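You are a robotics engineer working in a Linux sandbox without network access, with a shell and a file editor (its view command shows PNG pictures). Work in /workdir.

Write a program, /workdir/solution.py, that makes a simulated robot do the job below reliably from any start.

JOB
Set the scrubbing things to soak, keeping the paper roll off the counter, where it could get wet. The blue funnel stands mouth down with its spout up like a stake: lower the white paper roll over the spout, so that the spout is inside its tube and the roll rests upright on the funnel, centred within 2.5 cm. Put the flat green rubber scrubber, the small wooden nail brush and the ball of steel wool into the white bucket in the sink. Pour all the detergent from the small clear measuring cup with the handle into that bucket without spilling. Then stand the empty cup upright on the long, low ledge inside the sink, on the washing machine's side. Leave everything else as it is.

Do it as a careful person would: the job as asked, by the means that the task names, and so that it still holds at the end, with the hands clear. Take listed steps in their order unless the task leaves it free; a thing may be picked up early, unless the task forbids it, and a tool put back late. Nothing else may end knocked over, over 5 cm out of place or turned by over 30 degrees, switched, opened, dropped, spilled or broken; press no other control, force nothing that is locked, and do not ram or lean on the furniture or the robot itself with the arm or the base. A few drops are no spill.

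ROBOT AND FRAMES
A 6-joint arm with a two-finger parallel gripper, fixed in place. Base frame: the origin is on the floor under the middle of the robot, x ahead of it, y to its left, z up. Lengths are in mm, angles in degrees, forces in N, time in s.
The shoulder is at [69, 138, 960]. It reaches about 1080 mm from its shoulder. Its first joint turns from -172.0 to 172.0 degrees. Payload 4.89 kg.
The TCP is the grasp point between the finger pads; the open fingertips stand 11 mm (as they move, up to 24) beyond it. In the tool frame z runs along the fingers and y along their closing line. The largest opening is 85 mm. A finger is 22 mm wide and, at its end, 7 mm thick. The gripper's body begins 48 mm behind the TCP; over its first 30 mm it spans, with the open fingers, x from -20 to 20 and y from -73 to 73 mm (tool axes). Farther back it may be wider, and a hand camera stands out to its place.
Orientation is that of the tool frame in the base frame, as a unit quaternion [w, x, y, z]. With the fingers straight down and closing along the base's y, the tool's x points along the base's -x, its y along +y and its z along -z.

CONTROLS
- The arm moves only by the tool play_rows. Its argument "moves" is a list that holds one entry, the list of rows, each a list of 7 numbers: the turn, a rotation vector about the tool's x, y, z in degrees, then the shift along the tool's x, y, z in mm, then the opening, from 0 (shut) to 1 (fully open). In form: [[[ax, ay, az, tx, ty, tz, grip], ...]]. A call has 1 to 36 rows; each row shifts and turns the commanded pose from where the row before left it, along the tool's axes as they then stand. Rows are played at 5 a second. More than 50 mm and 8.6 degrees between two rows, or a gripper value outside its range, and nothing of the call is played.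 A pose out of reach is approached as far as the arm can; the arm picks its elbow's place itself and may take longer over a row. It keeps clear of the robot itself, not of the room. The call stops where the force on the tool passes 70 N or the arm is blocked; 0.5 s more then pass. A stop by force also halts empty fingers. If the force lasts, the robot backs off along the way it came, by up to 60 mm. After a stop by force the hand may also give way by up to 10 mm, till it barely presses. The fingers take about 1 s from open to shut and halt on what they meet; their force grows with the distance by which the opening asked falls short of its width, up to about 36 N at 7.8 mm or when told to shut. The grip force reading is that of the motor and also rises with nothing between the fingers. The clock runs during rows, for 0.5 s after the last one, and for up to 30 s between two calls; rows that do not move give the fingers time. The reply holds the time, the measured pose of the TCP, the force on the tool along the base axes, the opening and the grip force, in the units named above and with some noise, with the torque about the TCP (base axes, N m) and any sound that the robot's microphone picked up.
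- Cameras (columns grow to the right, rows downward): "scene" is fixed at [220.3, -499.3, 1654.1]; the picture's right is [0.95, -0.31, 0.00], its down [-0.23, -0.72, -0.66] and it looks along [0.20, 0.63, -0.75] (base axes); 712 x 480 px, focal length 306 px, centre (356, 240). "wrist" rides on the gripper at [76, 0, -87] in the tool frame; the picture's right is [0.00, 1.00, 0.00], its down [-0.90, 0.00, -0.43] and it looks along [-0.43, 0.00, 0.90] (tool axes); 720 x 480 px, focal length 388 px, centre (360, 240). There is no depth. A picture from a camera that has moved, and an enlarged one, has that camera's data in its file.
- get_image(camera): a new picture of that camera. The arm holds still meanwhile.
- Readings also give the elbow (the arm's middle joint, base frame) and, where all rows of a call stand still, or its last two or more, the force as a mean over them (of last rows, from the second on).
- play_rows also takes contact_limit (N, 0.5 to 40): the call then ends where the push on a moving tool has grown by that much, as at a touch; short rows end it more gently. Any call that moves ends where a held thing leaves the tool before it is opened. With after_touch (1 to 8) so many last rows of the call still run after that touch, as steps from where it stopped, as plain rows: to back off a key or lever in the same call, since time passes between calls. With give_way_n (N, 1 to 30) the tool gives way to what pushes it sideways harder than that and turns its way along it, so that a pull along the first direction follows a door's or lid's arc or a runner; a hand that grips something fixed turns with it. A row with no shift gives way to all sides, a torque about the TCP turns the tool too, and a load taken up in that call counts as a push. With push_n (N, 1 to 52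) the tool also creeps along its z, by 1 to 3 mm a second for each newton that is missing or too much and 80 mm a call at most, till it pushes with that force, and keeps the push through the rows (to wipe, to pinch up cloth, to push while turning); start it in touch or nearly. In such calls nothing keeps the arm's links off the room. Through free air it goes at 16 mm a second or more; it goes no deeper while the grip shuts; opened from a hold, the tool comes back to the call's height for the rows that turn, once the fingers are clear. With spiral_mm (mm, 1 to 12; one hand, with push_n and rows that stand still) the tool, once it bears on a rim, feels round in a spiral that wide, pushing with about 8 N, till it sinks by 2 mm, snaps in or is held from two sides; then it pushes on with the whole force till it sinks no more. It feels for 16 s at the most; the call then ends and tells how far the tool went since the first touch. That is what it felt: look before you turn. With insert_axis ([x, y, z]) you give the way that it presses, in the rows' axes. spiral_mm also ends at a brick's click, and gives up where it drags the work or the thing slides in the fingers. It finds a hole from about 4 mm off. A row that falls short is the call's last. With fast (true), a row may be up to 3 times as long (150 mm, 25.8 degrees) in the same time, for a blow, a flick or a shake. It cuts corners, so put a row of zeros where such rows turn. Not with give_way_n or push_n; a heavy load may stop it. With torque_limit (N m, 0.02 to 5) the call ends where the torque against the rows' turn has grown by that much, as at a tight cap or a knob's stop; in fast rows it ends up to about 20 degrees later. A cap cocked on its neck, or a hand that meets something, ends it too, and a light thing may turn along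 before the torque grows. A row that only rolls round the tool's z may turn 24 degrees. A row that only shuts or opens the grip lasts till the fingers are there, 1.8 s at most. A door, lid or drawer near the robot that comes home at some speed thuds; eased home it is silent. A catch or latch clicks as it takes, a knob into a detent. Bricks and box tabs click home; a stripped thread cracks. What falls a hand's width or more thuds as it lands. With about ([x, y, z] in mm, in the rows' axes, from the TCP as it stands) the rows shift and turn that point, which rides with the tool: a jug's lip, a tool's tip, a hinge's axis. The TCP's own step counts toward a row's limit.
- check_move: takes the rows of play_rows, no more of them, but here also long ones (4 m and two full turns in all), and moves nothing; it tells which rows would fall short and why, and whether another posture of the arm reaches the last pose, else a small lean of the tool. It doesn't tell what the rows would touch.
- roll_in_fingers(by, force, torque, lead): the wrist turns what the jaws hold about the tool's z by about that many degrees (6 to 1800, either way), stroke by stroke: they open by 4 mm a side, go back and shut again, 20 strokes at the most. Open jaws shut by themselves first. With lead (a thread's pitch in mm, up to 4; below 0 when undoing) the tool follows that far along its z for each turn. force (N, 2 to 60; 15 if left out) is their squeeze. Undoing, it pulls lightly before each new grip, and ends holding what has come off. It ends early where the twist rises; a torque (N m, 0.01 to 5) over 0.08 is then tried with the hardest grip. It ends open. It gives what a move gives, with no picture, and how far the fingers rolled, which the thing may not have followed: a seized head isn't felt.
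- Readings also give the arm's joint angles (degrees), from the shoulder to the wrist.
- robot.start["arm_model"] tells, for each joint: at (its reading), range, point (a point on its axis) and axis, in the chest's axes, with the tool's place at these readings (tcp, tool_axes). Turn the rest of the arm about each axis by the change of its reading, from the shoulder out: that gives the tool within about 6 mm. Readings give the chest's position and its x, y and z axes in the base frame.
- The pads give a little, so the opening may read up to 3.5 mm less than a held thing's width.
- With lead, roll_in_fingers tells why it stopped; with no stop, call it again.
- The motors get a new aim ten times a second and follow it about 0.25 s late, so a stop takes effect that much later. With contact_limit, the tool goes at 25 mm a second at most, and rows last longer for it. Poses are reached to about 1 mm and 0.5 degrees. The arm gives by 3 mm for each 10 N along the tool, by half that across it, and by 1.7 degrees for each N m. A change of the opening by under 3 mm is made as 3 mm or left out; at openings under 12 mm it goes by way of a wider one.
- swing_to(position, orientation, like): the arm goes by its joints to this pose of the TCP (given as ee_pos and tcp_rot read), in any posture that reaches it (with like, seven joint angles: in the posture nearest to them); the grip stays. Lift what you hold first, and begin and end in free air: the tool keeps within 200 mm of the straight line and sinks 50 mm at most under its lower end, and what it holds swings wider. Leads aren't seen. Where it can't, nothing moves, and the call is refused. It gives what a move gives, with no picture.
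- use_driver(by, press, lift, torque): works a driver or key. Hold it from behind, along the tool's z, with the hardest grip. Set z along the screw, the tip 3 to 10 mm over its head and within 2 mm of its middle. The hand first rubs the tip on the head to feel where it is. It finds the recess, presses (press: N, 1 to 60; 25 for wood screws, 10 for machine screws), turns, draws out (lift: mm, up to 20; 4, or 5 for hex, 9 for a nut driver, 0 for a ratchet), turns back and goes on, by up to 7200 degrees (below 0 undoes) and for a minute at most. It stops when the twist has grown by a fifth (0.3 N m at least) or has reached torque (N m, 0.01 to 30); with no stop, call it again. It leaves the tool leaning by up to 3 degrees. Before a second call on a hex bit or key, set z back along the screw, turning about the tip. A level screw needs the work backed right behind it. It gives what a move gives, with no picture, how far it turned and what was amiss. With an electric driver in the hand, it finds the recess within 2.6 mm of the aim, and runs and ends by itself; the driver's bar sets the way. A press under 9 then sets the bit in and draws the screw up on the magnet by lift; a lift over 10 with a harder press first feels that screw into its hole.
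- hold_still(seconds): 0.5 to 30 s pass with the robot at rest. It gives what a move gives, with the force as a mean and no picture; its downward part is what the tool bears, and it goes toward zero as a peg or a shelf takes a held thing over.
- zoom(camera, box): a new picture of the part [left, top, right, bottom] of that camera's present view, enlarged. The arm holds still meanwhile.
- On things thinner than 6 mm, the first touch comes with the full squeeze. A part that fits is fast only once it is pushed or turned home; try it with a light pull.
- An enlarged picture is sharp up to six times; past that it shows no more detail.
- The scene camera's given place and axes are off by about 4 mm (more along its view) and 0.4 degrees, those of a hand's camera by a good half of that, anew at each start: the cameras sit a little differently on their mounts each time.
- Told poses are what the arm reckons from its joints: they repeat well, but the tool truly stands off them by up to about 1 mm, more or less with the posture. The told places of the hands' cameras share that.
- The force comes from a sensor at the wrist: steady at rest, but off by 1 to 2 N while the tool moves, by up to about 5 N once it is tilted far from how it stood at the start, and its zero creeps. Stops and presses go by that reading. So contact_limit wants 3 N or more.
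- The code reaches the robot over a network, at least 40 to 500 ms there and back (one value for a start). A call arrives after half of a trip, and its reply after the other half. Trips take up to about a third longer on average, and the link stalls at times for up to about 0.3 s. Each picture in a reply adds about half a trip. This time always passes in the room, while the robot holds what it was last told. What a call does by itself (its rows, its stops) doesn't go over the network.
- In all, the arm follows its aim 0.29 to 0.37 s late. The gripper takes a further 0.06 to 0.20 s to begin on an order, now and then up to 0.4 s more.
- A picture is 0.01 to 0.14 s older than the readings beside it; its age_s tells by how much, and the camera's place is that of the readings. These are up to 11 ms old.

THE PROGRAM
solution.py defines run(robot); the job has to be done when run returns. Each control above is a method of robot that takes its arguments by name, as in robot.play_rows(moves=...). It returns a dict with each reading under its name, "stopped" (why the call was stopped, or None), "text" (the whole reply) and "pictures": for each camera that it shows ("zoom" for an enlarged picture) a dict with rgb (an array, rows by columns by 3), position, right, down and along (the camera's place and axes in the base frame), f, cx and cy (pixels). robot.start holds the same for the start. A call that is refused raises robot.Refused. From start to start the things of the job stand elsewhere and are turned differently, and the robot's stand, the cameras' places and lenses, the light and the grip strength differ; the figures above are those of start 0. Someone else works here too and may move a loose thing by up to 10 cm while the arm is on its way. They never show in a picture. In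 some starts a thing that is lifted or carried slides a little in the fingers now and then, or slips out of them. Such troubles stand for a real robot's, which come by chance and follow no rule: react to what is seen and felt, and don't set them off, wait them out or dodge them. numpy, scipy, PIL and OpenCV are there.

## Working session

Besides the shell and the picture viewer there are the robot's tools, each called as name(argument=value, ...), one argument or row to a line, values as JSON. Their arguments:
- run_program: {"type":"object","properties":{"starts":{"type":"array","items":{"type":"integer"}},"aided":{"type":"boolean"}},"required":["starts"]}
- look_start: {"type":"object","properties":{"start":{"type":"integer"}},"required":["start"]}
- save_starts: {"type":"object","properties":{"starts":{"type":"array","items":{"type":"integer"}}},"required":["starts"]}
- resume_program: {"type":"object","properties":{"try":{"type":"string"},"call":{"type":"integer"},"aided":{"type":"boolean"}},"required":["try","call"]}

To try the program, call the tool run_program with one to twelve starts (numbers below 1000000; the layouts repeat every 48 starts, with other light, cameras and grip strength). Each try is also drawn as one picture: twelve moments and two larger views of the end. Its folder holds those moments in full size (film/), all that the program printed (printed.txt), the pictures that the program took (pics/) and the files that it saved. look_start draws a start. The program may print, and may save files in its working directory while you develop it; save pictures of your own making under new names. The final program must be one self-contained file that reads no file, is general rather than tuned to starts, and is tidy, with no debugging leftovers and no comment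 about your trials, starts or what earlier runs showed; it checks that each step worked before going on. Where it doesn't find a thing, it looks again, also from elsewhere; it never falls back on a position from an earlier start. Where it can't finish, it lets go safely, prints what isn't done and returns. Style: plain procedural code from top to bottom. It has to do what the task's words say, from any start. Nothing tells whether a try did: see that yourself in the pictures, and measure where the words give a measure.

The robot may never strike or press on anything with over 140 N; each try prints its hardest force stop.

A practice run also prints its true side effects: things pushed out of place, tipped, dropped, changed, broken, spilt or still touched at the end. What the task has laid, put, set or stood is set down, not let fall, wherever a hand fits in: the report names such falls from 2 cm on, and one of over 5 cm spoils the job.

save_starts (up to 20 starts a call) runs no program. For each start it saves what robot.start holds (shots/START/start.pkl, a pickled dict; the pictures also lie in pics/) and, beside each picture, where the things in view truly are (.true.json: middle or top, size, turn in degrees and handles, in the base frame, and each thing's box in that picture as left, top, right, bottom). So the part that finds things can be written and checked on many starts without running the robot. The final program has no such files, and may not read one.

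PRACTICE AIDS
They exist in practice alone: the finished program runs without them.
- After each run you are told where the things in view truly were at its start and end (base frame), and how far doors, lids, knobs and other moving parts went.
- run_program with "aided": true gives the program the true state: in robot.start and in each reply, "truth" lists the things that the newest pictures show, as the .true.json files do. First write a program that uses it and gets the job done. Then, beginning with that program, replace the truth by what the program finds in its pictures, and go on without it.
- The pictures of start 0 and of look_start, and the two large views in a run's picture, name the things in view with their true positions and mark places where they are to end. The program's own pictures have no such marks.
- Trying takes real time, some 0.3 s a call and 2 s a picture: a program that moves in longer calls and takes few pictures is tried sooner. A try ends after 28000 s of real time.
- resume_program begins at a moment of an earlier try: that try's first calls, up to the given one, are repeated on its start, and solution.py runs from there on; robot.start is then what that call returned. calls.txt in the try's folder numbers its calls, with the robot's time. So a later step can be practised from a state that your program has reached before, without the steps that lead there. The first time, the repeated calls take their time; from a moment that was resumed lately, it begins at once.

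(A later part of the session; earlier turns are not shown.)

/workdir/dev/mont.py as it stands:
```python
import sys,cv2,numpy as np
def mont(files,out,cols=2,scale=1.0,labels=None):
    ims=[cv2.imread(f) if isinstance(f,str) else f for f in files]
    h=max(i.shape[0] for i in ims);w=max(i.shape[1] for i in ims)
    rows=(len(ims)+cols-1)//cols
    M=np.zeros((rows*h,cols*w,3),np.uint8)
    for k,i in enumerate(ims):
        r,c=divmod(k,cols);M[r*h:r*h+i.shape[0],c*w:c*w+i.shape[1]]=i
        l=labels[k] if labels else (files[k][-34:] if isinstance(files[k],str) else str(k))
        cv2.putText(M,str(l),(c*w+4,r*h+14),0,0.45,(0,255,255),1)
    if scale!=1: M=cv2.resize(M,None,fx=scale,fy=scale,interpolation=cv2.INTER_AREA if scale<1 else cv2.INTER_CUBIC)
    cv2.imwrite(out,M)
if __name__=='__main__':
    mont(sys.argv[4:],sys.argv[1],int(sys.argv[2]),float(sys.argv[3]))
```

```bash
cd /workdir; cat src/10_head.py src/20_arm.py src/30_room.py
```

```text
"""Set the scrubbing things to soak, with the paper roll stood on the funnel.

Lengths are in mm, angles in degrees, forces in N; poses are 4x4 matrices. All places are
in the sink's frame, which is found from the pictures: its origin is on the floor under the
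middle of the ledge, x points to the back wall, y away from the washing machine, z up.
"""
from itertools import product
from types import SimpleNamespace

import cv2
import numpy as np
from scipy.ndimage import gaussian_filter, map_coordinates
from scipy.optimize import least_squares
from scipy.spatial.transform import Rotation

X, Y, Z = np.eye(3)
S = SimpleNamespace()                      # what is known about the robot and the room


class Trouble(Exception):
    """A step did not work out."""


# ---------------------------------------------------------------- geometry

def turn(axis, degrees):
    """The pose(s) turned about an axis through the origin."""
    vector = np.radians(degrees)[..., None] * np.asarray(axis, float)
    pose = np.broadcast_to(np.eye(4), vector.shape[:-1] + (4, 4)).copy()
    matrices = Rotation.from_rotvec(vector.reshape(-1, 3)).as_matrix()
    pose[..., :3, :3] = matrices.reshape(vector.shape[:-1] + (3, 3))
    return pose


def shift(x, y=None, z=None):
    """The pose(s) shifted by a vector, or by its three parts."""
    vector = np.asarray(x, float) if y is None else np.stack(np.broadcast_arrays(x, y, z), -1)
    pose = np.broadcast_to(np.eye(4), vector.shape[:-1] + (4, 4)).copy()
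    pose[..., :3, 3] = vector
    return pose


def place(pose):
    return pose[..., :3, 3]


def moved(pose, points):
    """Points (M, 3), given in the frame(s) `pose`, in the outer frame."""
    return np.asarray(points, float) @ np.swapaxes(pose[..., :3, :3], -1, -2) + place(pose)[..., None, :]


def inverse(pose):
    return np.linalg.inv(pose)


def norm(vectors):
    return np.sqrt((np.asarray(vectors) ** 2).sum(-1))


def heading(vector):
    return np.degrees(np.arctan2(vector[..., 1], vector[..., 0]))


def tilt(pose):
    """How far the z axis of the pose(s) is from upright."""
    return np.degrees(np.arccos(np.clip(pose[..., 2, 2], -1, 1)))


def grid(*axes):
    """Every combination of the given values, as one flat array for each axis."""
    return [a.ravel() for a in np.meshgrid(*[np.asarray(a, float) for a in axes], indexing="ij")]


def hand(yaw, lean=0.0, sway=0.0):
    """Fingers down and closing along `yaw`, then leant about that line and swayed across it."""
    return turn(Z, np.asarray(yaw) - 90) @ turn(Y, 180 - np.asarray(lean)) @ turn(X, sway)


def oval(half_x, half_y, z=0.0, count=48):
    """Points round an oval and their outward directions."""
    a = np.linspace(0, 2 * np.pi, count, endpoint=False)
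    points = np.stack([half_x * np.cos(a), half_y * np.sin(a), 0 * a + z], 1)
    outward = np.stack([half_y * np.cos(a), half_x * np.sin(a), 0 * a], 1)
    return points, outward / norm(outward)[:, None]


# ---------------------------------------------------------------- the arm

UPPER_ARM, FOREARM, SIDE_STEP, WRIST, HAND = 425.0, 392.0, 134.0, 100.0, 242.0
JOINT_LOW = np.array([-165, -90, 12, -62, 24, -171])
JOINT_HIGH = np.array([165, 108, 158, 268, 156, 171])
OPEN = 85.0


def joints(poses):
    """Elbow-up joint angles for tool poses; NaN where a pose is out of reach."""
    local = inverse(S.arm) @ poses
    x, z = local[..., :3, 0], local[..., :3, 2]
    wrist = place(local) - HAND * z
    with np.errstate(invalid="ignore"):
        pan = np.arctan2(wrist[..., 1], wrist[..., 0]) - np.arcsin(SIDE_STEP / norm(wrist[..., :2]))
        ahead = np.stack([np.cos(pan), np.sin(pan), 0 * pan], -1)
        swing = np.arccos(np.clip((z * np.cross(Z, ahead)).sum(-1), -1, 1))
        pitch = np.arctan2(-(z * ahead).sum(-1), -z[..., 2])
        link = ahead * np.cos(pitch)[..., None] - Z * np.sin(pitch)[..., None]
        out, up = ((wrist - WRIST * link) * ahead).sum(-1), (wrist - WRIST * link)[..., 2]
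        elbow = np.arccos((out ** 2 + up ** 2 - UPPER_ARM ** 2 - FOREARM ** 2) / (2 * UPPER_ARM * FOREARM))
        lift = np.arctan2(out, up) - np.arctan2(FOREARM * np.sin(elbow), UPPER_ARM + FOREARM * np.cos(elbow))
        roll = np.arctan2((x * np.cross(link, z)).sum(-1), -(x * link).sum(-1))
        angles = np.degrees(np.stack([pan, lift, elbow, lift + elbow - pitch, swing, roll], -1))
        angles[~((angles > JOINT_LOW) & (angles < JOINT_HIGH)).all(-1)] = np.nan
    return angles


def reachable(poses):
    return ~np.isnan(joints(poses)[..., 0])


def rod(start, end, radius, count):
    """A row of balls (x, y, z, radius)."""
    return np.c_[np.linspace(start, end, count), np.full(count, radius)]


def tip_reach(opening):
    """How far the fingertips stand beyond the TCP."""
    return np.sqrt(57.0 ** 2 - (opening / 2 - 6) ** 2) - 33


def hand_balls(opening):
    """Balls that fill the hand in the tool's frame, and the room that each would like to have."""
    h, tip = opening / 2, tip_reach(opening)
    pads = [(x, h + y, tip - z, 0.5) for x in (0, 10.5) for y in (0.5, 7) for z in (0.5, 9, 18)]
    pads += [(5, h + 10.5, tip - z, 2.5) for z in (9, 18, 28)] + [(8, h + 4, tip - 28, 3.5)]
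    links = [(8, h + 10, tip - 43, 7), (7, h + 26, tip - 48, 8), (5, 40 + 0.63 * h, -43 - 0.42 * h, 8),
             (5, 54 + 0.26 * h, -62 - 0.52 * h, 8), (13, h + 4, tip - 55, 7), (13, 9 + h / 2, -60, 7),
             (0, 24, -80, 20), (0, 48, -72, 12)]
    quarter = np.array(pads + links)
    wish = np.r_[np.full(len(pads), 4.0), np.full(len(links), 10.0)]
    body = np.array([(0, 0, -67, 20), (0, 0, -122, 42), (0, 0, -155, 41), (80, 0, -97, 22),
                     (52, 0, -115, 12), (-44, 0, -100, 27)])
    balls = np.vstack([quarter * [sx, sy, 1, 1] for sx in (1, -1) for sy in (1, -1)] + [body])
    balls, first = np.unique(balls, axis=0, return_index=True)
    return balls, np.r_[np.tile(wish, 4), np.full(len(body), 14.0)][first]


LINK_BALLS = (np.vstack([rod((0, 138, 200), (0, 138, 425), 58, 4), rod((0, 10, 425), (0, 150, 425), 64, 3)]),
              rod((0, 7, 60), (0, 7, 392), 42, 11),
              np.vstack([rod((0, -20, 0), (0, 134, 0), 43, 7), rod((-24, 134, 0), (100, 134, 0), 43, 5)]),
              rod((0, 0, -268), (0, 0, -185), 42, 4))


def robot_balls(poses, opening, load):
    """Centres (N, M, 3), radii and wished-for room of balls that fill the arm, hand and load."""
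    q = joints(poses)
    upper = S.arm @ turn(Z, q[:, 0]) @ turn(Y, q[:, 1])
    fore = upper @ shift(0, 0, UPPER_ARM) @ turn(Y, q[:, 2])
    wrist = fore @ shift(0, 0, FOREARM) @ turn(Y, -q[:, 3])
    parts = [(pose, balls, np.full(len(balls), 20.0)) for pose, balls in zip((upper, fore, wrist, poses), LINK_BALLS)]
    parts.append((poses, *hand_balls(opening)))
    if load is not None:
        parts.append((poses, load, np.full(len(load), 5.0)))
    centres = np.concatenate([moved(pose, balls[:, :3]) for pose, balls, _ in parts], 1)
    return centres, np.concatenate([b[:, 3] for _, b, _ in parts]), np.concatenate([w for _, _, w in parts])


# ---------------------------------------------------------------- the room and the things

COUNTER, SINK_RIM, LEDGE, SINK_FLOOR, BUCKET_FLOOR, BUCKET_RIM = 914.0, 928.0, 828.0, 622.0, 627.0, 878.0
SINK_MIDDLE = np.array([74.0, 236.3])
ROLL_RADIUS, TUBE_RADIUS, ROLL_HEIGHT = 56.0, 20.3, 230.0
FUNNEL_RADIUS, FUNNEL_HEIGHT = 57.5, 125.0
CUP_HEIGHT, CUP_MOUTH, CUP_FOOT = 86.0, (36.5, 22.5), (32.0, 19.5)
FAR = 3000.0
FIXED_BOXES = np.array([                                     # x, y and z from and to
    (-251, -160, -224, FAR, 0, COUNTER), (-209, -162, -55, 528, 0, SINK_RIM),       # front of the sink
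    (-251, FAR, -224, -45, 0, COUNTER), (-251, FAR, 515, FAR, 0, COUNTER),          # counter beside it
    (220, 353, 140, 510, 0, SINK_RIM), (305, 353, -45, 510, 0, SINK_RIM),           # tap deck and back rim
    (340, FAR, -224, FAR, 0, COUNTER), (195, FAR, -224, 150, 0, LEDGE + 3),
    (-251, FAR, -224, 35, 0, LEDGE), (-251, FAR, -224, FAR, 0, SINK_FLOOR),
    (380, FAR, -224, FAR, 0, 1016), (-251, FAR, 688, FAR, 0, 1016),                 # splashbacks
    (400, FAR, -FAR, FAR, 0, FAR), (-FAR, FAR, 708, FAR, 0, FAR),                   # walls
    (33, 95, 673, FAR, 1186, 1246), (24, 104, 698, FAR, 1105, 1240),                # night light and outlet
    (-700, -120, 672, FAR, 1220, FAR),                                              # picture frame
    (-700, FAR, -FAR, -254, 0, 940), (-80, FAR, -FAR, -258, 0, 1105),               # washing machine
    (250, 305, 256, 420, 0, 945)], float)                                           # base of the tap
FIXED_RODS = np.array([                                      # two ends and a radius
    (276, 339, 945, 270, 335, 1008, 16), (270, 335, 1008, 240, 314, 1036, 16),      # spout
    (240, 314, 1036, 180, 274, 1040, 16), (180, 274, 1040, 148, 251, 1014, 18),
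    (276, 390, 945, 276, 390, 968, 25), (273, 392, 993, 273, 450, 996, 10),         # tap handles
    (277, 288, 945, 277, 288, 968, 25), (277, 286, 993, 282, 224, 996, 10),
    (162, 19, 830, 162, 19, 935, 22), (190, 19, 830, 190, 19, 935, 22),             # soap bottles
    (176, 19, 935, 170, 19, 975, 24), (251, 53, 830, 246, 53, 968, 36),
    (20, 80, 622, 20, 80, 700, 40)], float)                                         # beaker in the basin
HANDLE_LINE = np.array([(0, -144, 870), (118, -144, 884), (180, -92, 889), (184, 0, 890),
                        (180, 92, 889), (118, 144, 884), (0, 144, 870)], float)     # the bucket's handle

# Each loose thing as a stack of slabs in its own frame (origin under its middle):
# half length, half width, corner radius, bottom, top.
SLABS = {"roll": [(56, 56, 56, 0, ROLL_HEIGHT)],
         "funnel": [(57.5, 57.5, 57.5, 0, 30), (38, 38, 38, 30, 55), (12, 12, 12, 55, FUNNEL_HEIGHT)],
         "scrubber": [(46, 33, 28, 0, 14)],
         "brush": [(47.5, 18, 10, 0, 34)],
         "wool": [(37, 37, 37, 0, 35)],
         "cup": [(34.5, 21.3, 20, 0, 43), (36.5, 22.5, 21, 43, CUP_HEIGHT)],
         "unseen": [(320, 90, 10, 0, ROLL_HEIGHT)]}          # where the roll may be until it is found


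def meet(*distances):
    """Distance to the common part of solids whose faces are square to one another."""
    outside = np.sqrt(sum(np.maximum(d, 0) ** 2 for d in distances))
    return outside + np.minimum(np.maximum.reduce(distances), 0)


def rounded(x, y, half_x, half_y, radius):
    return meet(abs(x) - half_x + radius, abs(y) - half_y + radius) - radius


def rod_distance(points, start, end, radius):
    span = end - start
    along = np.clip((points - start) @ span / (span @ span), 0, 1)
    return norm(points - start - along[:, None] * span) - radius


def room_distance(points, without=()):
    """Distance from points (M, 3) to the nearest surface; below zero inside something."""
    x, y, z = points.T
    side = abs(y - SINK_MIDDLE[1]) + 0.0004 * (x - SINK_MIDDLE[0]) ** 2
    best = meet(np.maximum(275.5 - 0.09 * np.maximum(911 - z, 0) - side, side - 312), abs(x - 72) - 281, z - SINK_RIM)
    for x0, x1, y0, y1, _, z1 in FIXED_BOXES[FIXED_BOXES[:, 4] == 0]:
        best = np.minimum(best, meet(np.maximum(x0 - x, x - x1), np.maximum(y0 - y, y - y1), z - z1))
    for x0, x1, y0, y1, z0, z1 in FIXED_BOXES[FIXED_BOXES[:, 4] > 0]:
        best = np.minimum(best, meet(np.maximum(x0 - x, x - x1), y0 - y, np.maximum(z0 - z, z - z1)))
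    low = np.flatnonzero(z < 1140)
    rods = [(r[:3], r[3:6], r[6]) for r in FIXED_RODS]
    if "bucket" in S.things:
        line = moved(S.things["bucket"], HANDLE_LINE)
        rods += [(a, b, 15) for a, b in zip(line, line[1:])]
        u, v, w = moved(inverse(S.things["bucket"]), points[low]).T
        rise = np.clip((w - BUCKET_FLOOR) / (BUCKET_RIM - BUCKET_FLOOR), 0, 1)
        wall = rounded(u, v, 137 + 42 * rise, 101 + 21 * rise, 50 + 48 * rise)
        shell = np.minimum(meet(abs(wall) - 5, w - BUCKET_RIM - 2), meet(wall, w - BUCKET_FLOOR))
        best[low] = np.minimum(best[low], shell)
    best[low] = np.minimum.reduce([best[low]] + [rod_distance(points[low], *r) for r in rods])
    for name in SLABS.keys() & S.things.keys() - set(without):
        u, v, w = moved(inverse(S.things[name]), points).T
        for half_x, half_y, radius, bottom, top in SLABS[name]:
            best = np.minimum(best, meet(rounded(u, v, half_x, half_y, radius), np.maximum(bottom - w, w - top)))
    return best


def crowding(poses, opening, load=None, without=(), spare=0.0):
    """For tool poses of any shape: the least gap to the room, and a cost for too little room."""
    flat = poses.reshape(-1, 4, 4)
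    gap, cost = np.full(len(flat), -FAR), np.full(len(flat), np.inf)
    usable = np.flatnonzero(reachable(flat))
    for first in range(0, len(usable), 200):
        part = usable[first:first + 200]
        centres, radii, wish = robot_balls(flat[part], opening, load)
        gaps = room_distance(centres.reshape(-1, 3), without).reshape(len(part), -1) - radii
        gap[part] = gaps.min(1)
        want = np.maximum(1 - gaps / (wish + spare), 0) ** 2
        cost[part] = 10 * want.max(1) + 0.2 * want.sum(1)
    return gap.reshape(poses.shape[:-2]), cost.reshape(poses.shape[:-2])
```

```bash
cd /workdir; cat src/40_move.py src/50_see.py; cat dev/off.py dev/x_survey.py
```

```text
# ---------------------------------------------------------------- moving

BRISK, CAREFUL, GENTLE = (45.0, 8.0), (28.0, 6.0), (12.0, 4.0)      # mm and degrees for each row
HUBS = np.array(list(product((-40, -170), (240, 80, 400), (1080, 1180, 1290))), float)


def note(reply):
    """Keep the readings of a reply."""
    w, x, y, z = reply["tcp_rot"]
    pose = shift(reply["ee_pos"])
    pose[:3, :3] = Rotation.from_quat([x, y, z, w]).as_matrix()
    S.pose = inverse(S.sink) @ pose
    S.width, S.force = reply["gripper_width"], np.array(reply["force"])
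    return reply


def between(start, end, shares, laps=0):
    """Poses on the straight way. The turn about the vertical, with `laps` full turns added,
    is kept apart from the rest, so that a held thing which is upright at both ends stays so."""
    shares = np.asarray(shares, float)
    _, _, z, w = Rotation.from_matrix(end[:3, :3] @ start[:3, :3].T).as_quat(canonical=True)
    yaw = 2 * np.degrees(np.arctan2(z, w))
    rest = Rotation.from_matrix((turn(Z, -yaw) @ end)[:3, :3] @ start[:3, :3].T).as_rotvec()
    poses = turn(Z, (yaw + 360 * laps) * shares) @ turn(rest, np.degrees(shares)) @ start
    poses[:, :3, 3] = place(start) + shares[:, None] * (place(end) - place(start))
    return poses


def steps(path):
    """The shift and the turn from each pose of a path to the next, in the tool's own axes."""
    relative = inverse(path[:-1]) @ path[1:]
    return place(relative), np.degrees(Rotation.from_matrix(relative[:, :3, :3]).as_rotvec())


def leg(start, end, laps=0):
    """The straight way as a path of closely spaced poses."""
    shifts, turns = steps(between(start, end, np.linspace(0, 1, 9), laps))
    count = int(max(norm(shifts).sum() / 12, norm(turns).sum() / 4)) + 2
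    return between(start, end, np.linspace(0, 1, count), laps)


def timed(path, pace):
    """Poses along a path, one for each row, that start and stop softly."""
    shifts, turns = steps(path)
    work = np.r_[0, np.cumsum(np.maximum(norm(shifts) / pace[0], norm(turns) / pace[1]) + 1e-6)]
    for count in range(2, 1000):
        speed = np.minimum(np.minimum(np.arange(count) + 1, count - np.arange(count)) / 3, 1)
        if speed.sum() >= work[-1]:
            break
    index = np.interp(np.cumsum(speed) / speed.sum() * work[-1], work, np.arange(len(path)))
    whole = np.minimum(index.astype(int), len(path) - 2)
    return np.array([between(path[i], path[i + 1], [share])[0] for i, share in zip(whole, index - whole)])


def play(poses, **options):
    """One call that takes the tool through these poses."""
    shifts, turns = steps(np.concatenate([S.pose[None], poses]))
    rows = np.c_[turns, shifts, np.full(len(poses), S.opening / OPEN)]
    return note(S.robot.play_rows(moves=[rows.tolist()], **options))


def follow(paths, pace):
    """Play paths one after the other, in as few calls as they fit into."""
    calls = [[]]
    for path in paths:
        pieces = min(len(timed(path, pace)) // 30 + 1, len(path) - 1)
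        cuts = np.linspace(0, len(path) - 1, pieces + 1).round().astype(int)
        for a, b in zip(cuts, cuts[1:]):
            poses = list(timed(path[a:b + 1], pace))
            if len(calls[-1]) + len(poses) > 35:
                calls.append([])
            calls[-1] += poses
    for poses in calls:
        reply = play(np.array(poses + poses[-1:]))
        if reply["stopped"] or norm(place(S.pose) - place(poses[-1])) > 12:
            raise Trouble("a move was cut short: %s" % (reply["stopped"] or "the arm did not get there"))


def glide(goal, pace=CAREFUL):
    """Move straight to a pose."""
    follow([leg(S.pose, goal)], pace)


def feel(goal, limit=4.0, step=4.0):
    """Move slowly and straight to a pose, or until something is touched. True at a touch."""
    while True:
        count = int(norm(place(goal) - place(S.pose)) / step) + 1
        if play(between(S.pose, goal, np.arange(1, count + 1) / count)[:36], contact_limit=limit)["stopped"]:
            return True
        if count <= 36:
            return False


def set_opening(opening):
    S.opening = float(np.clip(opening, 0, OPEN))
    note(S.robot.play_rows(moves=[[[0, 0, 0, 0, 0, 0, S.opening / OPEN]]]))
    return S.width


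def pause(seconds):
    return note(S.robot.hold_still(seconds=seconds))


def unbroken(paths):
    """Whether the arm can follow each path (..., N, 4, 4) without a jump of a joint."""
    with np.errstate(invalid="ignore"):
        return (abs(np.diff(joints(paths), axis=-2)) < 60).all((-1, -2))


def route(start, goal, opening, load=None, without=()):
    """A short way with room around it, as a list of paths; None if there is none."""
    p, q = place(start), place(goal)
    corners = [(p, q)] + [(np.r_[p[:2], max(p[2], z)], np.r_[q[:2], max(q[2], z)]) for z in (1050, 1130, 1220, 1300)]
    corners += [(p + a * (hub - p), q + b * (hub - q)) for hub in HUBS for a, b in product((0, 0.4, 1), repeat=2) if a or b]
    corners.sort(key=lambda c: norm(c[0] - p) + norm(c[1] - c[0]) + norm(q - c[1]))
    spin = np.nan_to_num(joints(goal)[5] - joints(start)[5])
    laps = min((0, 1, -1), key=lambda n: abs(np.unwrap(
        heading(between(start, goal, np.linspace(0, 1, 40), n)[:, :3, 1]), period=360)[[0, -1]] @ [-1, 1] + spin))
    end_gap, end_cost = crowding(np.array([start, goal]), opening, load, without, spare=15)
    end_gap, end_cost = end_gap[np.isfinite(end_cost)].min(initial=FAR), end_cost[np.isfinite(end_cost)].max(initial=0)
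    best, best_cost = None, np.inf
    for a, b in corners:
        stops = [start, shift(a - p) @ start, shift(b - q) @ goal, goal]
        paths = [leg(stops[0], stops[1]), leg(stops[1], stops[2], laps), leg(stops[2], stops[3])]
        way = np.concatenate(paths)
        if not unbroken(way[reachable(way).argmax() if reachable(way)[:6].any() else 0:]):
            continue
        gap, cost = crowding(way[reachable(way)], opening, load, without, spare=15)
        if gap.min() >= min(8, end_gap - 1) and cost.max() + 0.01 * len(way) < best_cost:
            best, best_cost = [path for path in paths if norm((path[-1] - path[0]).ravel()) > 0.01], cost.max() + 0.01 * len(way)
            if cost.max() <= end_cost + 0.05:
                break
    return best


def travel(goal, pace=BRISK):
    """Move to a pose by a way that is clear of the room."""
    paths = route(S.pose, goal, max(S.width, S.opening), S.load)
    if paths is None:
        raise Trouble("no clear way")
    if paths:
        follow(paths, pace)


# ---------------------------------------------------------------- seeing

def camera(picture, on_wrist):
    """A picture with its colour cast taken out and its camera's pose in the sink's frame."""
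    pose = shift(picture["position"])
    pose[:3, :3] = Rotation.from_matrix(np.array([picture[k] for k in ("right", "down", "along")]).T).as_matrix()
    rgb = picture["rgb"].astype(np.float32)
    sample = rgb[::4, ::4].reshape(-1, 3) + 1
    greyish = sample[(sample.min(1) > 40) & (sample.max(1) < 250) & (sample.max(1) < 1.45 * sample.min(1))]
    if len(greyish) > 200:
        rgb /= np.median(greyish / greyish.mean(1, keepdims=True), 0)
    return SimpleNamespace(pose=inverse(S.sink) @ pose @ (S.lens if on_wrist else np.eye(4)), on_wrist=on_wrist,
                           f=picture["f"], centre=np.array([picture["cx"], picture["cy"]]), rgb=rgb,
                           light=np.log(rgb.mean(2) + 15))


def slopes(camera_pose, points):
    """Where points appear for a focal length of one: right and down from the camera's axis."""
    local = moved(inverse(camera_pose), points)
    return local[..., :2] / np.maximum(local[..., 2:], 1e-3)


def project(cam, points):
    return cam.centre + cam.f * slopes(cam.pose, points)


def behind_fingers(slope):
    return (slope[..., 1] > 0.11) & (abs(slope[..., 0]) > 0.3)


def in_view(cam, points):
    pixels = project(cam, points)
    inside = ((pixels > 2) & (pixels < np.array(cam.rgb.shape[1::-1]) - 2)).all(-1)
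    return inside & ~(cam.on_wrist & behind_fingers(slopes(cam.pose, points)))


def sample(image, pixels):
    return map_coordinates(image, [pixels[..., 1] - 0.5, pixels[..., 0] - 0.5], order=1, mode="nearest")


def snap(name="wrist", around=None):
    """A new picture; with `around` (points), enlarged to the part that shows them."""
    if around is not None:
        whole = S.cameras[name]
        size = np.array(whole.rgb.shape[1::-1])
        pixels = whole.centre + whole.f * slopes(S.pose @ S.mount if whole.on_wrist else whole.pose, around)
        half = size / 2 * np.clip((np.ptp(pixels, axis=0) / size).max(), 1 / 5, 1)
        middle = np.clip((pixels.min(0) + pixels.max(0)) / 2, half, size - half)
        if half[0] < 0.45 * size[0]:
            box = np.r_[middle - half, middle + half].round().astype(int).tolist()
            return camera(S.robot.zoom(camera=name, box=box)["pictures"]["zoom"], name == "wrist")
    return camera(S.robot.get_image(camera=name)["pictures"][name], name == "wrist")


def top_view(cam, z, low, high, step):
    """The picture laid flat on the level z: colours, places, and which of them are in view."""
    xs, ys = np.arange(low[0], high[0], step), np.arange(low[1], high[1], step)
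    points = np.stack(np.broadcast_arrays(xs[:, None], ys[None, :], z), -1)
    pixels = (project(cam, points) - 0.5).clip(-1e4, 1e4).astype(np.float32)
    pixels_per_step = step * cam.f / norm(points.mean((0, 1)) - place(cam.pose))
    smooth = cv2.GaussianBlur(cam.rgb, (0, 0), max(0.4 * pixels_per_step, 0.5))
    flat = cv2.remap(smooth, pixels[..., 0], pixels[..., 1], cv2.INTER_LINEAR, borderMode=cv2.BORDER_REPLICATE)
    return flat, points, in_view(cam, points)


def edge_normals(cam, points, tangents, outward):
    """For points on edges: their pixels and the directions square to the edges in the picture."""
    pixels = project(cam, points)
    normals = (project(cam, points + 0.01 * tangents) - pixels)[:, ::-1] * [1, -1]
    normals *= np.where(((project(cam, points + 0.01 * outward) - pixels) * normals).sum(1) < 0, -1, 1)[:, None]
    return pixels, normals / np.maximum(norm(normals), 1e-12)[:, None]


def fit_edges(cam, image, model, spread, reaches, least_step, masked=True):
    """Fit a model to the steps of `image`. model(x) gives edge points, their tangents and the
    directions in which the image rises across them; x starts at zero and is expected within
    `spread`. Returns x and the share of the points in view that lie on such a step."""
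    x = np.zeros(len(spread))
    for reach in reaches:                                    # mm to either side of the edge
        points, tangents, rising = model(x)
        pixels, normals = edge_normals(cam, points, tangents, rising)
        scale = cam.f / norm(points.mean(0) - place(cam.pose))
        blur = max(0.7, 0.1 * reach * scale)
        offsets = np.arange(-reach * scale, reach * scale + 0.1, blur / 3)
        probes = pixels[:, None] + offsets[:, None] * normals[:, None]
        smooth = gaussian_filter(image, blur)
        rise = sample(smooth, probes + blur * normals[:, None]) - sample(smooth, probes - blur * normals[:, None])
        targets = probes[np.arange(len(points)), rise.argmax(1)]
        seen = in_view(cam, points) | (not masked)
        found = seen & (rise.max(1) > least_step)

        def misses(v):
            return ((project(cam, model(v)[0]) - targets) * normals).sum(1) / blur

        def residuals(v):                                    # stray edges count less the farther off they are
            miss = misses(v)[found]
            return np.r_[np.sign(miss) * np.sqrt(np.log1p(miss ** 2)), v / spread]

        x = least_squares(residuals, x, x_scale=spread).x
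    return x, (found & (abs(misses(x)) < 2)).sum() / max(seen.sum(), 0.3 * len(seen))


def nudge(x):
    """The pose that shifts by x[0], x[1] and turns by x[2] about the vertical."""
    return shift(x[0], x[1], 0) @ turn(Z, x[2])


def placed(pose, points, *directions):
    return (moved(pose, points), *[d @ pose[:3, :3].T for d in directions])


def finger_edges():
    """The outline of the open finger pads as the wrist camera sees it, in the tool's frame."""
    lines = [((9.8, 43.3, 9.7), (9.8, 48.4, 9.7), Z), ((6.8, 41.8, 9.7), (-5.8, 41.8, 9.7), -Y),
             ((-9.8, 42.1, 4.7), (-9.8, 42.1, -23.5), -Y), ((9.8, 49.9, 8.2), (9.8, 49.9, 3.7), Y),
             ((-9.8, 42.5, -26.5), (-9.8, 44.8, -26.5), -Z)]
    rows = [np.array([point, np.subtract(b, a), out]) * [1, side, 1]
            for a, b, out in lines for side in (1, -1) for point in np.linspace(a, b, 6)]
    return np.swapaxes(rows, 0, 1)


def calibrate(cam):
    """Correct the wrist camera's place on its mount by where the open fingers appear."""
    edges = placed(inverse(cam.pose) @ S.pose, *finger_edges())
    own = SimpleNamespace(**{**vars(cam), "pose": np.eye(4)})
    pixels, normals = edge_normals(own, *edges)
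    offsets = np.stack(grid(np.arange(-7, 7.1, 0.4), np.arange(-7, 7.1, 0.4), np.arange(-9, 9.1, 1.5)), 1)
    pixels = project(own, edges[0] + offsets[:, None])
    rise = sample(cam.light, pixels + 1.5 * normals) - sample(cam.light, pixels - 1.5 * normals)
    rough = shift(offsets[rise.clip(-0.3, 0.5).sum(1).argmax()])

    def error(x):
        return rough @ shift(x[:3]) @ turn(X, x[3]) @ turn(Y, x[4]) @ turn(Z, x[5])

    x, share = fit_edges(own, cam.light, lambda x: placed(error(x), *edges), np.repeat([3, 0.12], 3), (1.2, 0.7), 0.08, False)
    if share > 0.6:
        S.lens, cam.pose = S.lens @ inverse(error(x)), cam.pose @ inverse(error(x))
    S.mount = inverse(S.pose) @ cam.pose
    return share > 0.6


def sink_edges():
    """Edges of the sink's white rim: points, tangents and the directions toward the rim."""
    rows = []
    for x in np.linspace(-190, 330, 36):
        half, slope = 311.5 - 0.0004 * (x - SINK_MIDDLE[0]) ** 2, -0.0008 * (x - SINK_MIDDLE[0])
        rows += [[(x, SINK_MIDDLE[1] + s * half, 926), (1, s * slope, 0), -s * Y] for s in (1, -1) if x < 230 or s < 0]
    for y in np.linspace(0, 470, 24):
        rows += [[(-205.3 - 0.0095 * y, y, 926), Y, X], [(-165 - 0.0055 * y, y, 926), Y, -X], [(353, y, 926), Y, -X]]
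    return np.swapaxes(np.array(rows, float), 0, 1)


def move_sink(correction, cams):
    """Take the sink to stand at `correction` in the frame used so far."""
    back = inverse(correction)
    S.sink, S.arm, S.pose = S.sink @ correction, back @ S.arm, back @ S.pose
    for cam in cams:
        cam.pose = back @ cam.pose


def search_sink(cams):
    """Find the sink anywhere before the robot by the outline of its rim."""
    step, field = 5.0, 0
    for cam in cams:
        flat, points, seen = top_view(cam, 926, place(S.arm)[:2] - 1400, place(S.arm)[:2] + 1400, step)
        slope = np.stack(np.gradient(gaussian_filter(np.log(flat.mean(2) + 15), 1.0)), -1)
        field = field + slope / (norm(slope)[..., None] + 0.03) * cv2.erode(seen.astype(np.uint8), np.ones((5, 5)))[..., None]
    best, edges = (-np.inf, None), sink_edges()
< truncated lines 313-428 >
...3.0, 79.0, 751.0]}, {'name': 'nail brush', 'centre': [439.0, 370.0, 931.0]}, {'name': 'steel scourer', 'centre': [676.0, 398.0, 931.0]}, {'name': 'measuring cup', 'centre': [855.0, 432.0, 957.0]}], (291.4, -256.2, 1324.3): [{'name': 'kitchen roll', 'centre': [414.0, -481.0, 1029.0]}, {'name': 'funnel', 'centre': [661.0, -476.0, 976.0]}, {'name': 'silicone scrubber', 'centre': [885.0, 194.0, 935.0]}, {'name': 'bucket', 'centre': [653.0, -21.0, 751.0]}, {'name': 'nail brush', 'centre': [418.0, 302.0, 931.0]}, {'name': 'steel scourer', 'centre': [535.0, 343.0, 931.0]}, {'name': 'measuring cup', 'centre': [879.0, 320.0, 957.0]}], (472.1, -44.8, 1264.8): [{'name': 'kitchen roll', 'centre': [492.0, -327.0, 1029.0]}, {'name': 'funnel', 'centre': [741.0, -293.0, 976.0]}, {'name': 'silicone scrubber', 'centre': [884.0, 344.0, 935.0]}, {'name': 'bucket', 'centre': [653.0, 129.0, 751.0]}, {'name': 'nail brush', 'centre': [406.0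, 471.0, 931.0]}, {'name': 'steel scourer', 'centre': [557.0, 463.0, 931.0]}, {'name': 'measuring cup', 'centre': [845.0, 472.0, 957.0]}], (445.4, 122.4, 1292.6): [{'name': 'kitchen roll', 'centre': [630.0, -44.0, 1029.0]}, {'name': 'funnel', 'centre': [786.0, 138.0, 976.0]}, {'name': 'silicone scrubber', 'centre': [488.0, 763.0, 935.0]}, {'name': 'bucket', 'centre': [457.0, 466.0, 751.0]}, {'name': 'nail brush', 'centre': [95.0, 489.0, 931.0]}, {'name': 'steel scourer', 'centre': [184.0, 588.0, 931.0]}, {'name': 'measuring cup', 'centre': [383.0, 806.0, 957.0]}], (154.2, 356.0, 1321.2): [{'name': 'kitchen roll', 'centre': [611.0, 8.0, 1029.0]}, {'name': 'funnel', 'centre': [726.0, 125.0, 976.0]}, {'name': 'silicone scrubber', 'centre': [453.0, 798.0, 935.0]}, {'name': 'bucket', 'centre': [422.0, 501.0, 751.0]}, {'name': 'nail brush', 'centre': [95.0, 540.0, 931.0]}, {'name': 'steel scourer', 'centre': [199.0, 726.0, 931.0]}, {'name': 'measuring cup', 'centre': [338.0, 853.0, 957.0]}], (325.1, 212.2, 1351.8): [{'name': 'kitchen roll', 'centre': [609.0, -364.0, 1029.0]}, {'name': 'funnel', 'centre': [778.0, -369.0, 976.0]}, {'name': 'silicone scrubber', 'centre': [885.0, 294.0, 935.0]}, {'name': 'bucket', 'centre': [635.0, 79.0, 751.0]}, {'name': 'nail brush', 'centre': [413.0, 427.0, 931.0]}, {'name': 'steel scourer', 'centre': [568.0, 430.0, 931.0]}, {'name': 'measuring cup', 'centre': [730.0, 383.0, 957.0]}], (465.7, -91.0, 1265.2): [{'name': 'kitchen roll', 'centre': [546.0, -352.0, 1029.0]}, {'name': 'funnel', 'centre': [732.0, -353.0, 976.0]}, {'name': 'silicone scrubber', 'centre': [934.0, 294.0, 935.0]}, {'name': 'bucket', 'centre': [703.0, 79.0, 751.0]}, {'name': 'nail brush', 'centre': [503.0, 353.0, 931.0]}, {'name': 'steel scourer', 'centre': [642.0, 426.0, 931.0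]}, {'name': 'measuring cup', 'centre': [876.0, 419.0, 957.0]}], (350.8, -166.0, 1315.4): [{'name': 'kitchen roll', 'centre': [481.0, -352.0, 1029.0]}, {'name': 'funnel', 'centre': [851.0, -335.0, 976.0]}, {'name': 'silicone scrubber', 'centre': [885.0, 294.0, 935.0]}, {'name': 'bucket', 'centre': [653.0, 98.0, 751.0]}, {'name': 'nail brush', 'centre': [466.0, 384.0, 931.0]}, {'name': 'steel scourer', 'centre': [661.0, 433.0, 931.0]}, {'name': 'measuring cup', 'centre': [852.0, 441.0, 957.0]}], (284.8, -263.8, 1380.0): [{'name': 'kitchen roll', 'centre': [47.0, -682.0, 1029.0]}, {'name': 'funnel', 'centre': [189.0, -865.0, 976.0]}, {'name': 'silicone scrubber', 'centre': [834.0, -559.0, 935.0]}, {'name': 'bucket', 'centre': [504.0, -532.0, 751.0]}, {'name': 'nail brush', 'centre': [590.0, -121.0, 931.0]}, {'name': 'steel scourer', 'centre': [642.0, -191.0, 931.0]}, {'name': 'measuring cup', 'centre': [853.0, -442.0, 957.0]}], (181.9, 342.7, 1355.1): [{'name': 'kitchen roll', 'centre': [585.0, 19.0, 1029.0]}, {'name': 'funnel', 'centre': [787.0, 158.0, 976.0]}, {'name': 'silicone scrubber', 'centre': [452.0, 798.0, 935.0]}, {'name': 'bucket', 'centre': [428.0, 470.0, 751.0]}, {'name': 'nail brush', 'centre': [105.0, 585.0, 931.0]}, {'name': 'steel scourer', 'centre': [175.0, 655.0, 931.0]}, {'name': 'measuring cup', 'centre': [202.0, 760.0, 957.0]}], (387.9, -9.9, 1293.2): [{'name': 'kitchen roll', 'centre': [171.0, -564.0, 1029.0]}, {'name': 'funnel', 'centre': [443.0, -788.0, 976.0]}, {'name': 'silicone scrubber', 'centre': [904.0, -347.0, 935.0]}, {'name': 'bucket', 'centre': [559.0, -329.0, 751.0]}, {'name': 'nail brush', 'centre': [653.0, 91.0, 931.0]}, {'name': 'steel scourer', 'centre': [699.0, -11.0, 931.0]}, {'name': 'measuring cup', 'centre': [866.0, -122.0, 957.0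]}], (285.4, -262.7, 1365.9): [{'name': 'kitchen roll', 'centre': [248.0, -726.0, 1029.0]}, {'name': 'funnel', 'centre': [416.0, -836.0, 976.0]}, {'name': 'silicone scrubber', 'centre': [904.0, -417.0, 935.0]}, {'name': 'bucket', 'centre': [605.0, -389.0, 751.0]}, {'name': 'nail brush', 'centre': [683.0, 26.0, 931.0]}, {'name': 'steel scourer', 'centre': [801.0, -115.0, 931.0]}, {'name': 'measuring cup', 'centre': [883.0, -254.0, 957.0]}], (369.8, -118.1, 1310.4): [{'name': 'kitchen roll', 'centre': [448.0, -392.0, 1029.0]}, {'name': 'funnel', 'centre': [738.0, -358.0, 976.0]}, {'name': 'silicone scrubber', 'centre': [884.0, 294.0, 935.0]}, {'name': 'bucket', 'centre': [653.0, 106.0, 751.0]}, {'name': 'nail brush', 'centre': [465.0, 442.0, 931.0]}, {'name': 'steel scourer', 'centre': [586.0, 416.0, 931.0]}, {'name': 'measuring cup', 'centre': [686.0, 446.0, 957.0]}], (250.4, 296.4, 1343.6): [{'name': 'kitchen roll', 'centre': [494.0, -342.0, 1029.0]}, {'name': 'funnel', 'centre': [669.0, -362.0, 976.0]}, {'name': 'silicone scrubber', 'centre': [935.0, 294.0, 935.0]}, {'name': 'bucket', 'centre': [703.0, 93.0, 751.0]}, {'name': 'nail brush', 'centre': [445.0, 395.0, 931.0]}, {'name': 'steel scourer', 'centre': [663.0, 440.0, 931.0]}, {'name': 'measuring cup', 'centre': [812.0, 409.0, 957.0]}], (30.1, 386.9, 1341.3): [{'name': 'kitchen roll', 'centre': [687.0, -4.0, 1029.0]}, {'name': 'funnel', 'centre': [961.0, 288.0, 976.0]}, {'name': 'silicone scrubber', 'centre': [488.0, 763.0, 935.0]}, {'name': 'bucket', 'centre': [469.0, 454.0, 751.0]}, {'name': 'nail brush', 'centre': [79.0, 481.0, 931.0]}, {'name': 'steel scourer', 'centre': [234.0, 699.0, 931.0]}, {'name': 'measuring cup', 'centre': [342.0, 782.0, 957.0]}], (363.9, -135.7, 1307.9): [{'name': 'kitchen roll', 'centre':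 [425.0, -361.0, 1029.0]}, {'name': 'funnel', 'centre': [613.0, -362.0, 976.0]}, {'name': 'silicone scrubber', 'centre': [885.0, 294.0, 935.0]}, {'name': 'bucket', 'centre': [653.0, 79.0, 751.0]}, {'name': 'nail brush', 'centre': [425.0, 370.0, 931.0]}, {'name': 'steel scourer', 'centre': [592.0, 417.0, 931.0]}, {'name': 'measuring cup', 'centre': [769.0, 411.0, 957.0]}], (388.0, 9.2, 1349.2): [{'name': 'kitchen roll', 'centre': [11.0, -537.0, 1029.0]}, {'name': 'funnel', 'centre': [155.0, -672.0, 976.0]}, {'name': 'silicone scrubber', 'centre': [798.0, -382.0, 935.0]}, {'name': 'bucket', 'centre': [500.0, -352.0, 751.0]}, {'name': 'nail brush', 'centre': [551.0, 32.0, 931.0]}, {'name': 'steel scourer', 'centre': [714.0, -93.0, 931.0]}, {'name': 'measuring cup', 'centre': [845.0, -265.0, 957.0]}], (303.1, -365.2, 1331.3): [{'name': 'kitchen roll', 'centre': [82.0, -479.0, 1029.0]}, {'name': 'funnel', 'centre': [388.0, -817.0, 976.0]}, {'name': 'silicone scrubber', 'centre': [834.0, -346.0, 935.0]}, {'name': 'bucket', 'centre': [534.0, -318.0, 751.0]}, {'name': 'nail brush', 'centre': [587.0, 9.0, 931.0]}, {'name': 'steel scourer', 'centre': [733.0, -82.0, 931.0]}, {'name': 'measuring cup', 'centre': [861.0, -180.0, 957.0]}], (370.0, 116.5, 1326.7): [{'name': 'kitchen roll', 'centre': [365.0, -286.0, 1029.0]}, {'name': 'funnel', 'centre': [593.0, -288.0, 976.0]}, {'name': 'silicone scrubber', 'centre': [835.0, 344.0, 935.0]}, {'name': 'bucket', 'centre': [603.0, 153.0, 751.0]}, {'name': 'nail brush', 'centre': [384.0, 496.0, 931.0]}, {'name': 'steel scourer', 'centre': [541.0, 483.0, 931.0]}, {'name': 'measuring cup', 'centre': [834.0, 445.0, 957.0]}], (383.7, 58.8, 1348.9): [{'name': 'kitchen roll', 'centre': [464.0, -532.0, 1029.0]}, {'name': 'funnel', 'centre': [712.0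, -509.0, 976.0]}, {'name': 'silicone scrubber', 'centre': [835.0, 144.0, 935.0]}, {'name': 'bucket', 'centre': [603.0, -54.0, 751.0]}, {'name': 'nail brush', 'centre': [414.0, 307.0, 931.0]}, {'name': 'steel scourer', 'centre': [622.0, 279.0, 931.0]}, {'name': 'measuring cup', 'centre': [755.0, 297.0, 957.0]}], (299.5, 247.5, 1351.2): [{'name': 'kitchen roll', 'centre': [613.0, 89.0, 1029.0]}, {'name': 'funnel', 'centre': [893.0, 379.0, 976.0]}, {'name': 'silicone scrubber', 'centre': [417.0, 834.0, 935.0]}, {'name': 'bucket', 'centre': [405.0, 518.0, 751.0]}, {'name': 'nail brush', 'centre': [68.0, 599.0, 931.0]}, {'name': 'steel scourer', 'centre': [193.0, 761.0, 931.0]}, {'name': 'measuring cup', 'centre': [317.0, 919.0, 957.0]}], (5.1, 388.0, 1326.2): [{'name': 'kitchen roll', 'centre': [640.0, 104.0, 1029.0]}, {'name': 'funnel', 'centre': [861.0, 340.0, 976.0]}, {'name': 'silicone scrubber', 'centre': [452.0, 869.0, 935.0]}, {'name': 'bucket', 'centre': [426.0, 539.0, 751.0]}, {'name': 'nail brush', 'centre': [28.0, 649.0, 931.0]}, {'name': 'steel scourer', 'centre': [155.0, 711.0, 931.0]}, {'name': 'measuring cup', 'centre': [200.0, 830.0, 957.0]}], (429.1, 201.7, 1265.1): [{'name': 'kitchen roll', 'centre': [435.0, -452.0, 1029.0]}, {'name': 'funnel', 'centre': [688.0, -483.0, 976.0]}, {'name': 'silicone scrubber', 'centre': [884.0, 194.0, 935.0]}, {'name': 'bucket', 'centre': [653.0, 0.0, 751.0]}, {'name': 'nail brush', 'centre': [464.0, 332.0, 931.0]}, {'name': 'steel scourer', 'centre': [613.0, 286.0, 931.0]}, {'name': 'measuring cup', 'centre': [779.0, 324.0, 957.0]}], (206.3, -426.9, 1322.1): [{'name': 'kitchen roll', 'centre': [113.0, -628.0, 1029.0]}, {'name': 'funnel', 'centre': [235.0, -768.0, 976.0]}, {'name': 'silicone scrubber', 'centre': [834.0, -417.0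, 935.0]}, {'name': 'bucket', 'centre': [535.0, -388.0, 751.0]}, {'name': 'nail brush', 'centre': [535.0, -22.0, 931.0]}, {'name': 'steel scourer', 'centre': [747.0, -129.0, 931.0]}, {'name': 'measuring cup', 'centre': [889.0, -305.0, 957.0]}], (280.3, -351.8, 1352.3): [{'name': 'kitchen roll', 'centre': [164.0, -499.0, 1029.0]}, {'name': 'funnel', 'centre': [303.0, -685.0, 976.0]}, {'name': 'silicone scrubber', 'centre': [904.0, -346.0, 935.0]}, {'name': 'bucket', 'centre': [579.0, -325.0, 751.0]}, {'name': 'nail brush', 'centre': [638.0, 85.0, 931.0]}, {'name': 'steel scourer', 'centre': [752.0, -16.0, 931.0]}, {'name': 'measuring cup', 'centre': [935.0, -230.0, 957.0]}], (133.3, 364.4, 1303.4): [{'name': 'kitchen roll', 'centre': [682.0, 137.0, 1029.0]}, {'name': 'funnel', 'centre': [847.0, 343.0, 976.0]}, {'name': 'silicone scrubber', 'centre': [453.0, 869.0, 935.0]}, {'name': 'bucket', 'centre': [441.0, 553.0, 751.0]}, {'name': 'nail brush', 'centre': [88.0, 660.0, 931.0]}, {'name': 'steel scourer', 'centre': [178.0, 747.0, 931.0]}, {'name': 'measuring cup', 'centre': [322.0, 891.0, 957.0]}], (371.3, -113.3, 1296.3): [{'name': 'kitchen roll', 'centre': [58.0, -738.0, 1029.0]}, {'name': 'funnel', 'centre': [200.0, -875.0, 976.0]}, {'name': 'silicone scrubber', 'centre': [834.0, -559.0, 935.0]}, {'name': 'bucket', 'centre': [536.0, -528.0, 751.0]}, {'name': 'nail brush', 'centre': [600.0, -105.0, 931.0]}, {'name': 'steel scourer', 'centre': [656.0, -252.0, 931.0]}, {'name': 'measuring cup', 'centre': [825.0, -403.0, 957.0]}], (404.3, -247.7, 1264.6): [{'name': 'kitchen roll', 'centre': [489.0, -415.0, 1029.0]}, {'name': 'funnel', 'centre': [705.0, -402.0, 976.0]}, {'name': 'silicone scrubber', 'centre': [885.0, 244.0, 935.0]}, {'name': 'bucket', 'centre': [653.0, 55.0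, 751.0]}, {'name': 'nail brush', 'centre': [465.0, 390.0, 931.0]}, {'name': 'steel scourer', 'centre': [603.0, 366.0, 931.0]}, {'name': 'measuring cup', 'centre': [796.0, 352.0, 957.0]}], (376.1, 95.9, 1343.4): [{'name': 'kitchen roll', 'centre': [585.0, 100.0, 1029.0]}, {'name': 'funnel', 'centre': [744.0, 216.0, 976.0]}, {'name': 'silicone scrubber', 'centre': [417.0, 834.0, 935.0]}, {'name': 'bucket', 'centre': [391.0, 504.0, 751.0]}, {'name': 'nail brush', 'centre': [18.0, 544.0, 931.0]}, {'name': 'steel scourer', 'centre': [127.0, 748.0, 931.0]}, {'name': 'measuring cup', 'centre': [321.0, 910.0, 957.0]}], (342.2, -331.2, 1265.2): [{'name': 'kitchen roll', 'centre': [-1.0, -579.0, 1029.0]}, {'name': 'funnel', 'centre': [283.0, -871.0, 976.0]}, {'name': 'silicone scrubber', 'centre': [798.0, -453.0, 935.0]}, {'name': 'bucket', 'centre': [499.0, -424.0, 751.0]}, {'name': 'nail brush', 'centre': [582.0, -19.0, 931.0]}, {'name': 'steel scourer', 'centre': [718.0, -173.0, 931.0]}, {'name': 'measuring cup', 'centre': [883.0, -341.0, 957.0]}], (235.5, 308.6, 1337.8): [{'name': 'kitchen roll', 'centre': [438.0, -317.0, 1029.0]}, {'name': 'funnel', 'centre': [825.0, -319.0, 976.0]}, {'name': 'silicone scrubber', 'centre': [885.0, 344.0, 935.0]}, {'name': 'bucket', 'centre': [653.0, 129.0, 751.0]}, {'name': 'nail brush', 'centre': [394.0, 455.0, 931.0]}, {'name': 'steel scourer', 'centre': [507.0, 462.0, 931.0]}, {'name': 'measuring cup', 'centre': [865.0, 498.0, 957.0]}], (455.4, -167.7, 1264.8): [{'name': 'kitchen roll', 'centre': [435.0, -389.0, 1029.0]}, {'name': 'funnel', 'centre': [897.0, -372.0, 976.0]}, {'name': 'silicone scrubber', 'centre': [885.0, 294.0, 935.0]}, {'name': 'bucket', 'centre': [653.0, 108.0, 751.0]}, {'name': 'nail brush', 'centre': [485.0, 409.0, 931.0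]}, {'name': 'steel scourer', 'centre': [666.0, 390.0, 931.0]}, {'name': 'measuring cup', 'centre': [890.0, 392.0, 957.0]}], (21.3, 387.3, 1294.5): [{'name': 'kitchen roll', 'centre': [568.0, 11.0, 1029.0]}, {'name': 'funnel', 'centre': [818.0, 233.0, 976.0]}, {'name': 'silicone scrubber', 'centre': [452.0, 798.0, 935.0]}, {'name': 'bucket', 'centre': [422.0, 501.0, 751.0]}, {'name': 'nail brush', 'centre': [43.0, 541.0, 931.0]}, {'name': 'steel scourer', 'centre': [96.0, 650.0, 931.0]}, {'name': 'measuring cup', 'centre': [379.0, 871.0, 957.0]}], (388.0, 21.5, 1288.1): [{'name': 'kitchen roll', 'centre': [430.0, -332.0, 1029.0]}, {'name': 'funnel', 'centre': [676.0, -389.0, 976.0]}, {'name': 'silicone scrubber', 'centre': [834.0, 294.0, 935.0]}, {'name': 'bucket', 'centre': [603.0, 91.0, 751.0]}, {'name': 'nail brush', 'centre': [364.0, 426.0, 931.0]}, {'name': 'steel scourer', 'centre': [441.0, 405.0, 931.0]}, {'name': 'measuring cup', 'centre': [768.0, 443.0, 957.0]}], (325.0, -211.5, 1337.2): [{'name': 'kitchen roll', 'centre': [536.0, -399.0, 1029.0]}, {'name': 'funnel', 'centre': [850.0, -398.0, 976.0]}, {'name': 'silicone scrubber', 'centre': [885.0, 244.0, 935.0]}, {'name': 'bucket', 'centre': [653.0, 29.0, 751.0]}, {'name': 'nail brush', 'centre': [412.0, 312.0, 931.0]}, {'name': 'steel scourer', 'centre': [571.0, 375.0, 931.0]}, {'name': 'measuring cup', 'centre': [836.0, 379.0, 957.0]}]}
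```

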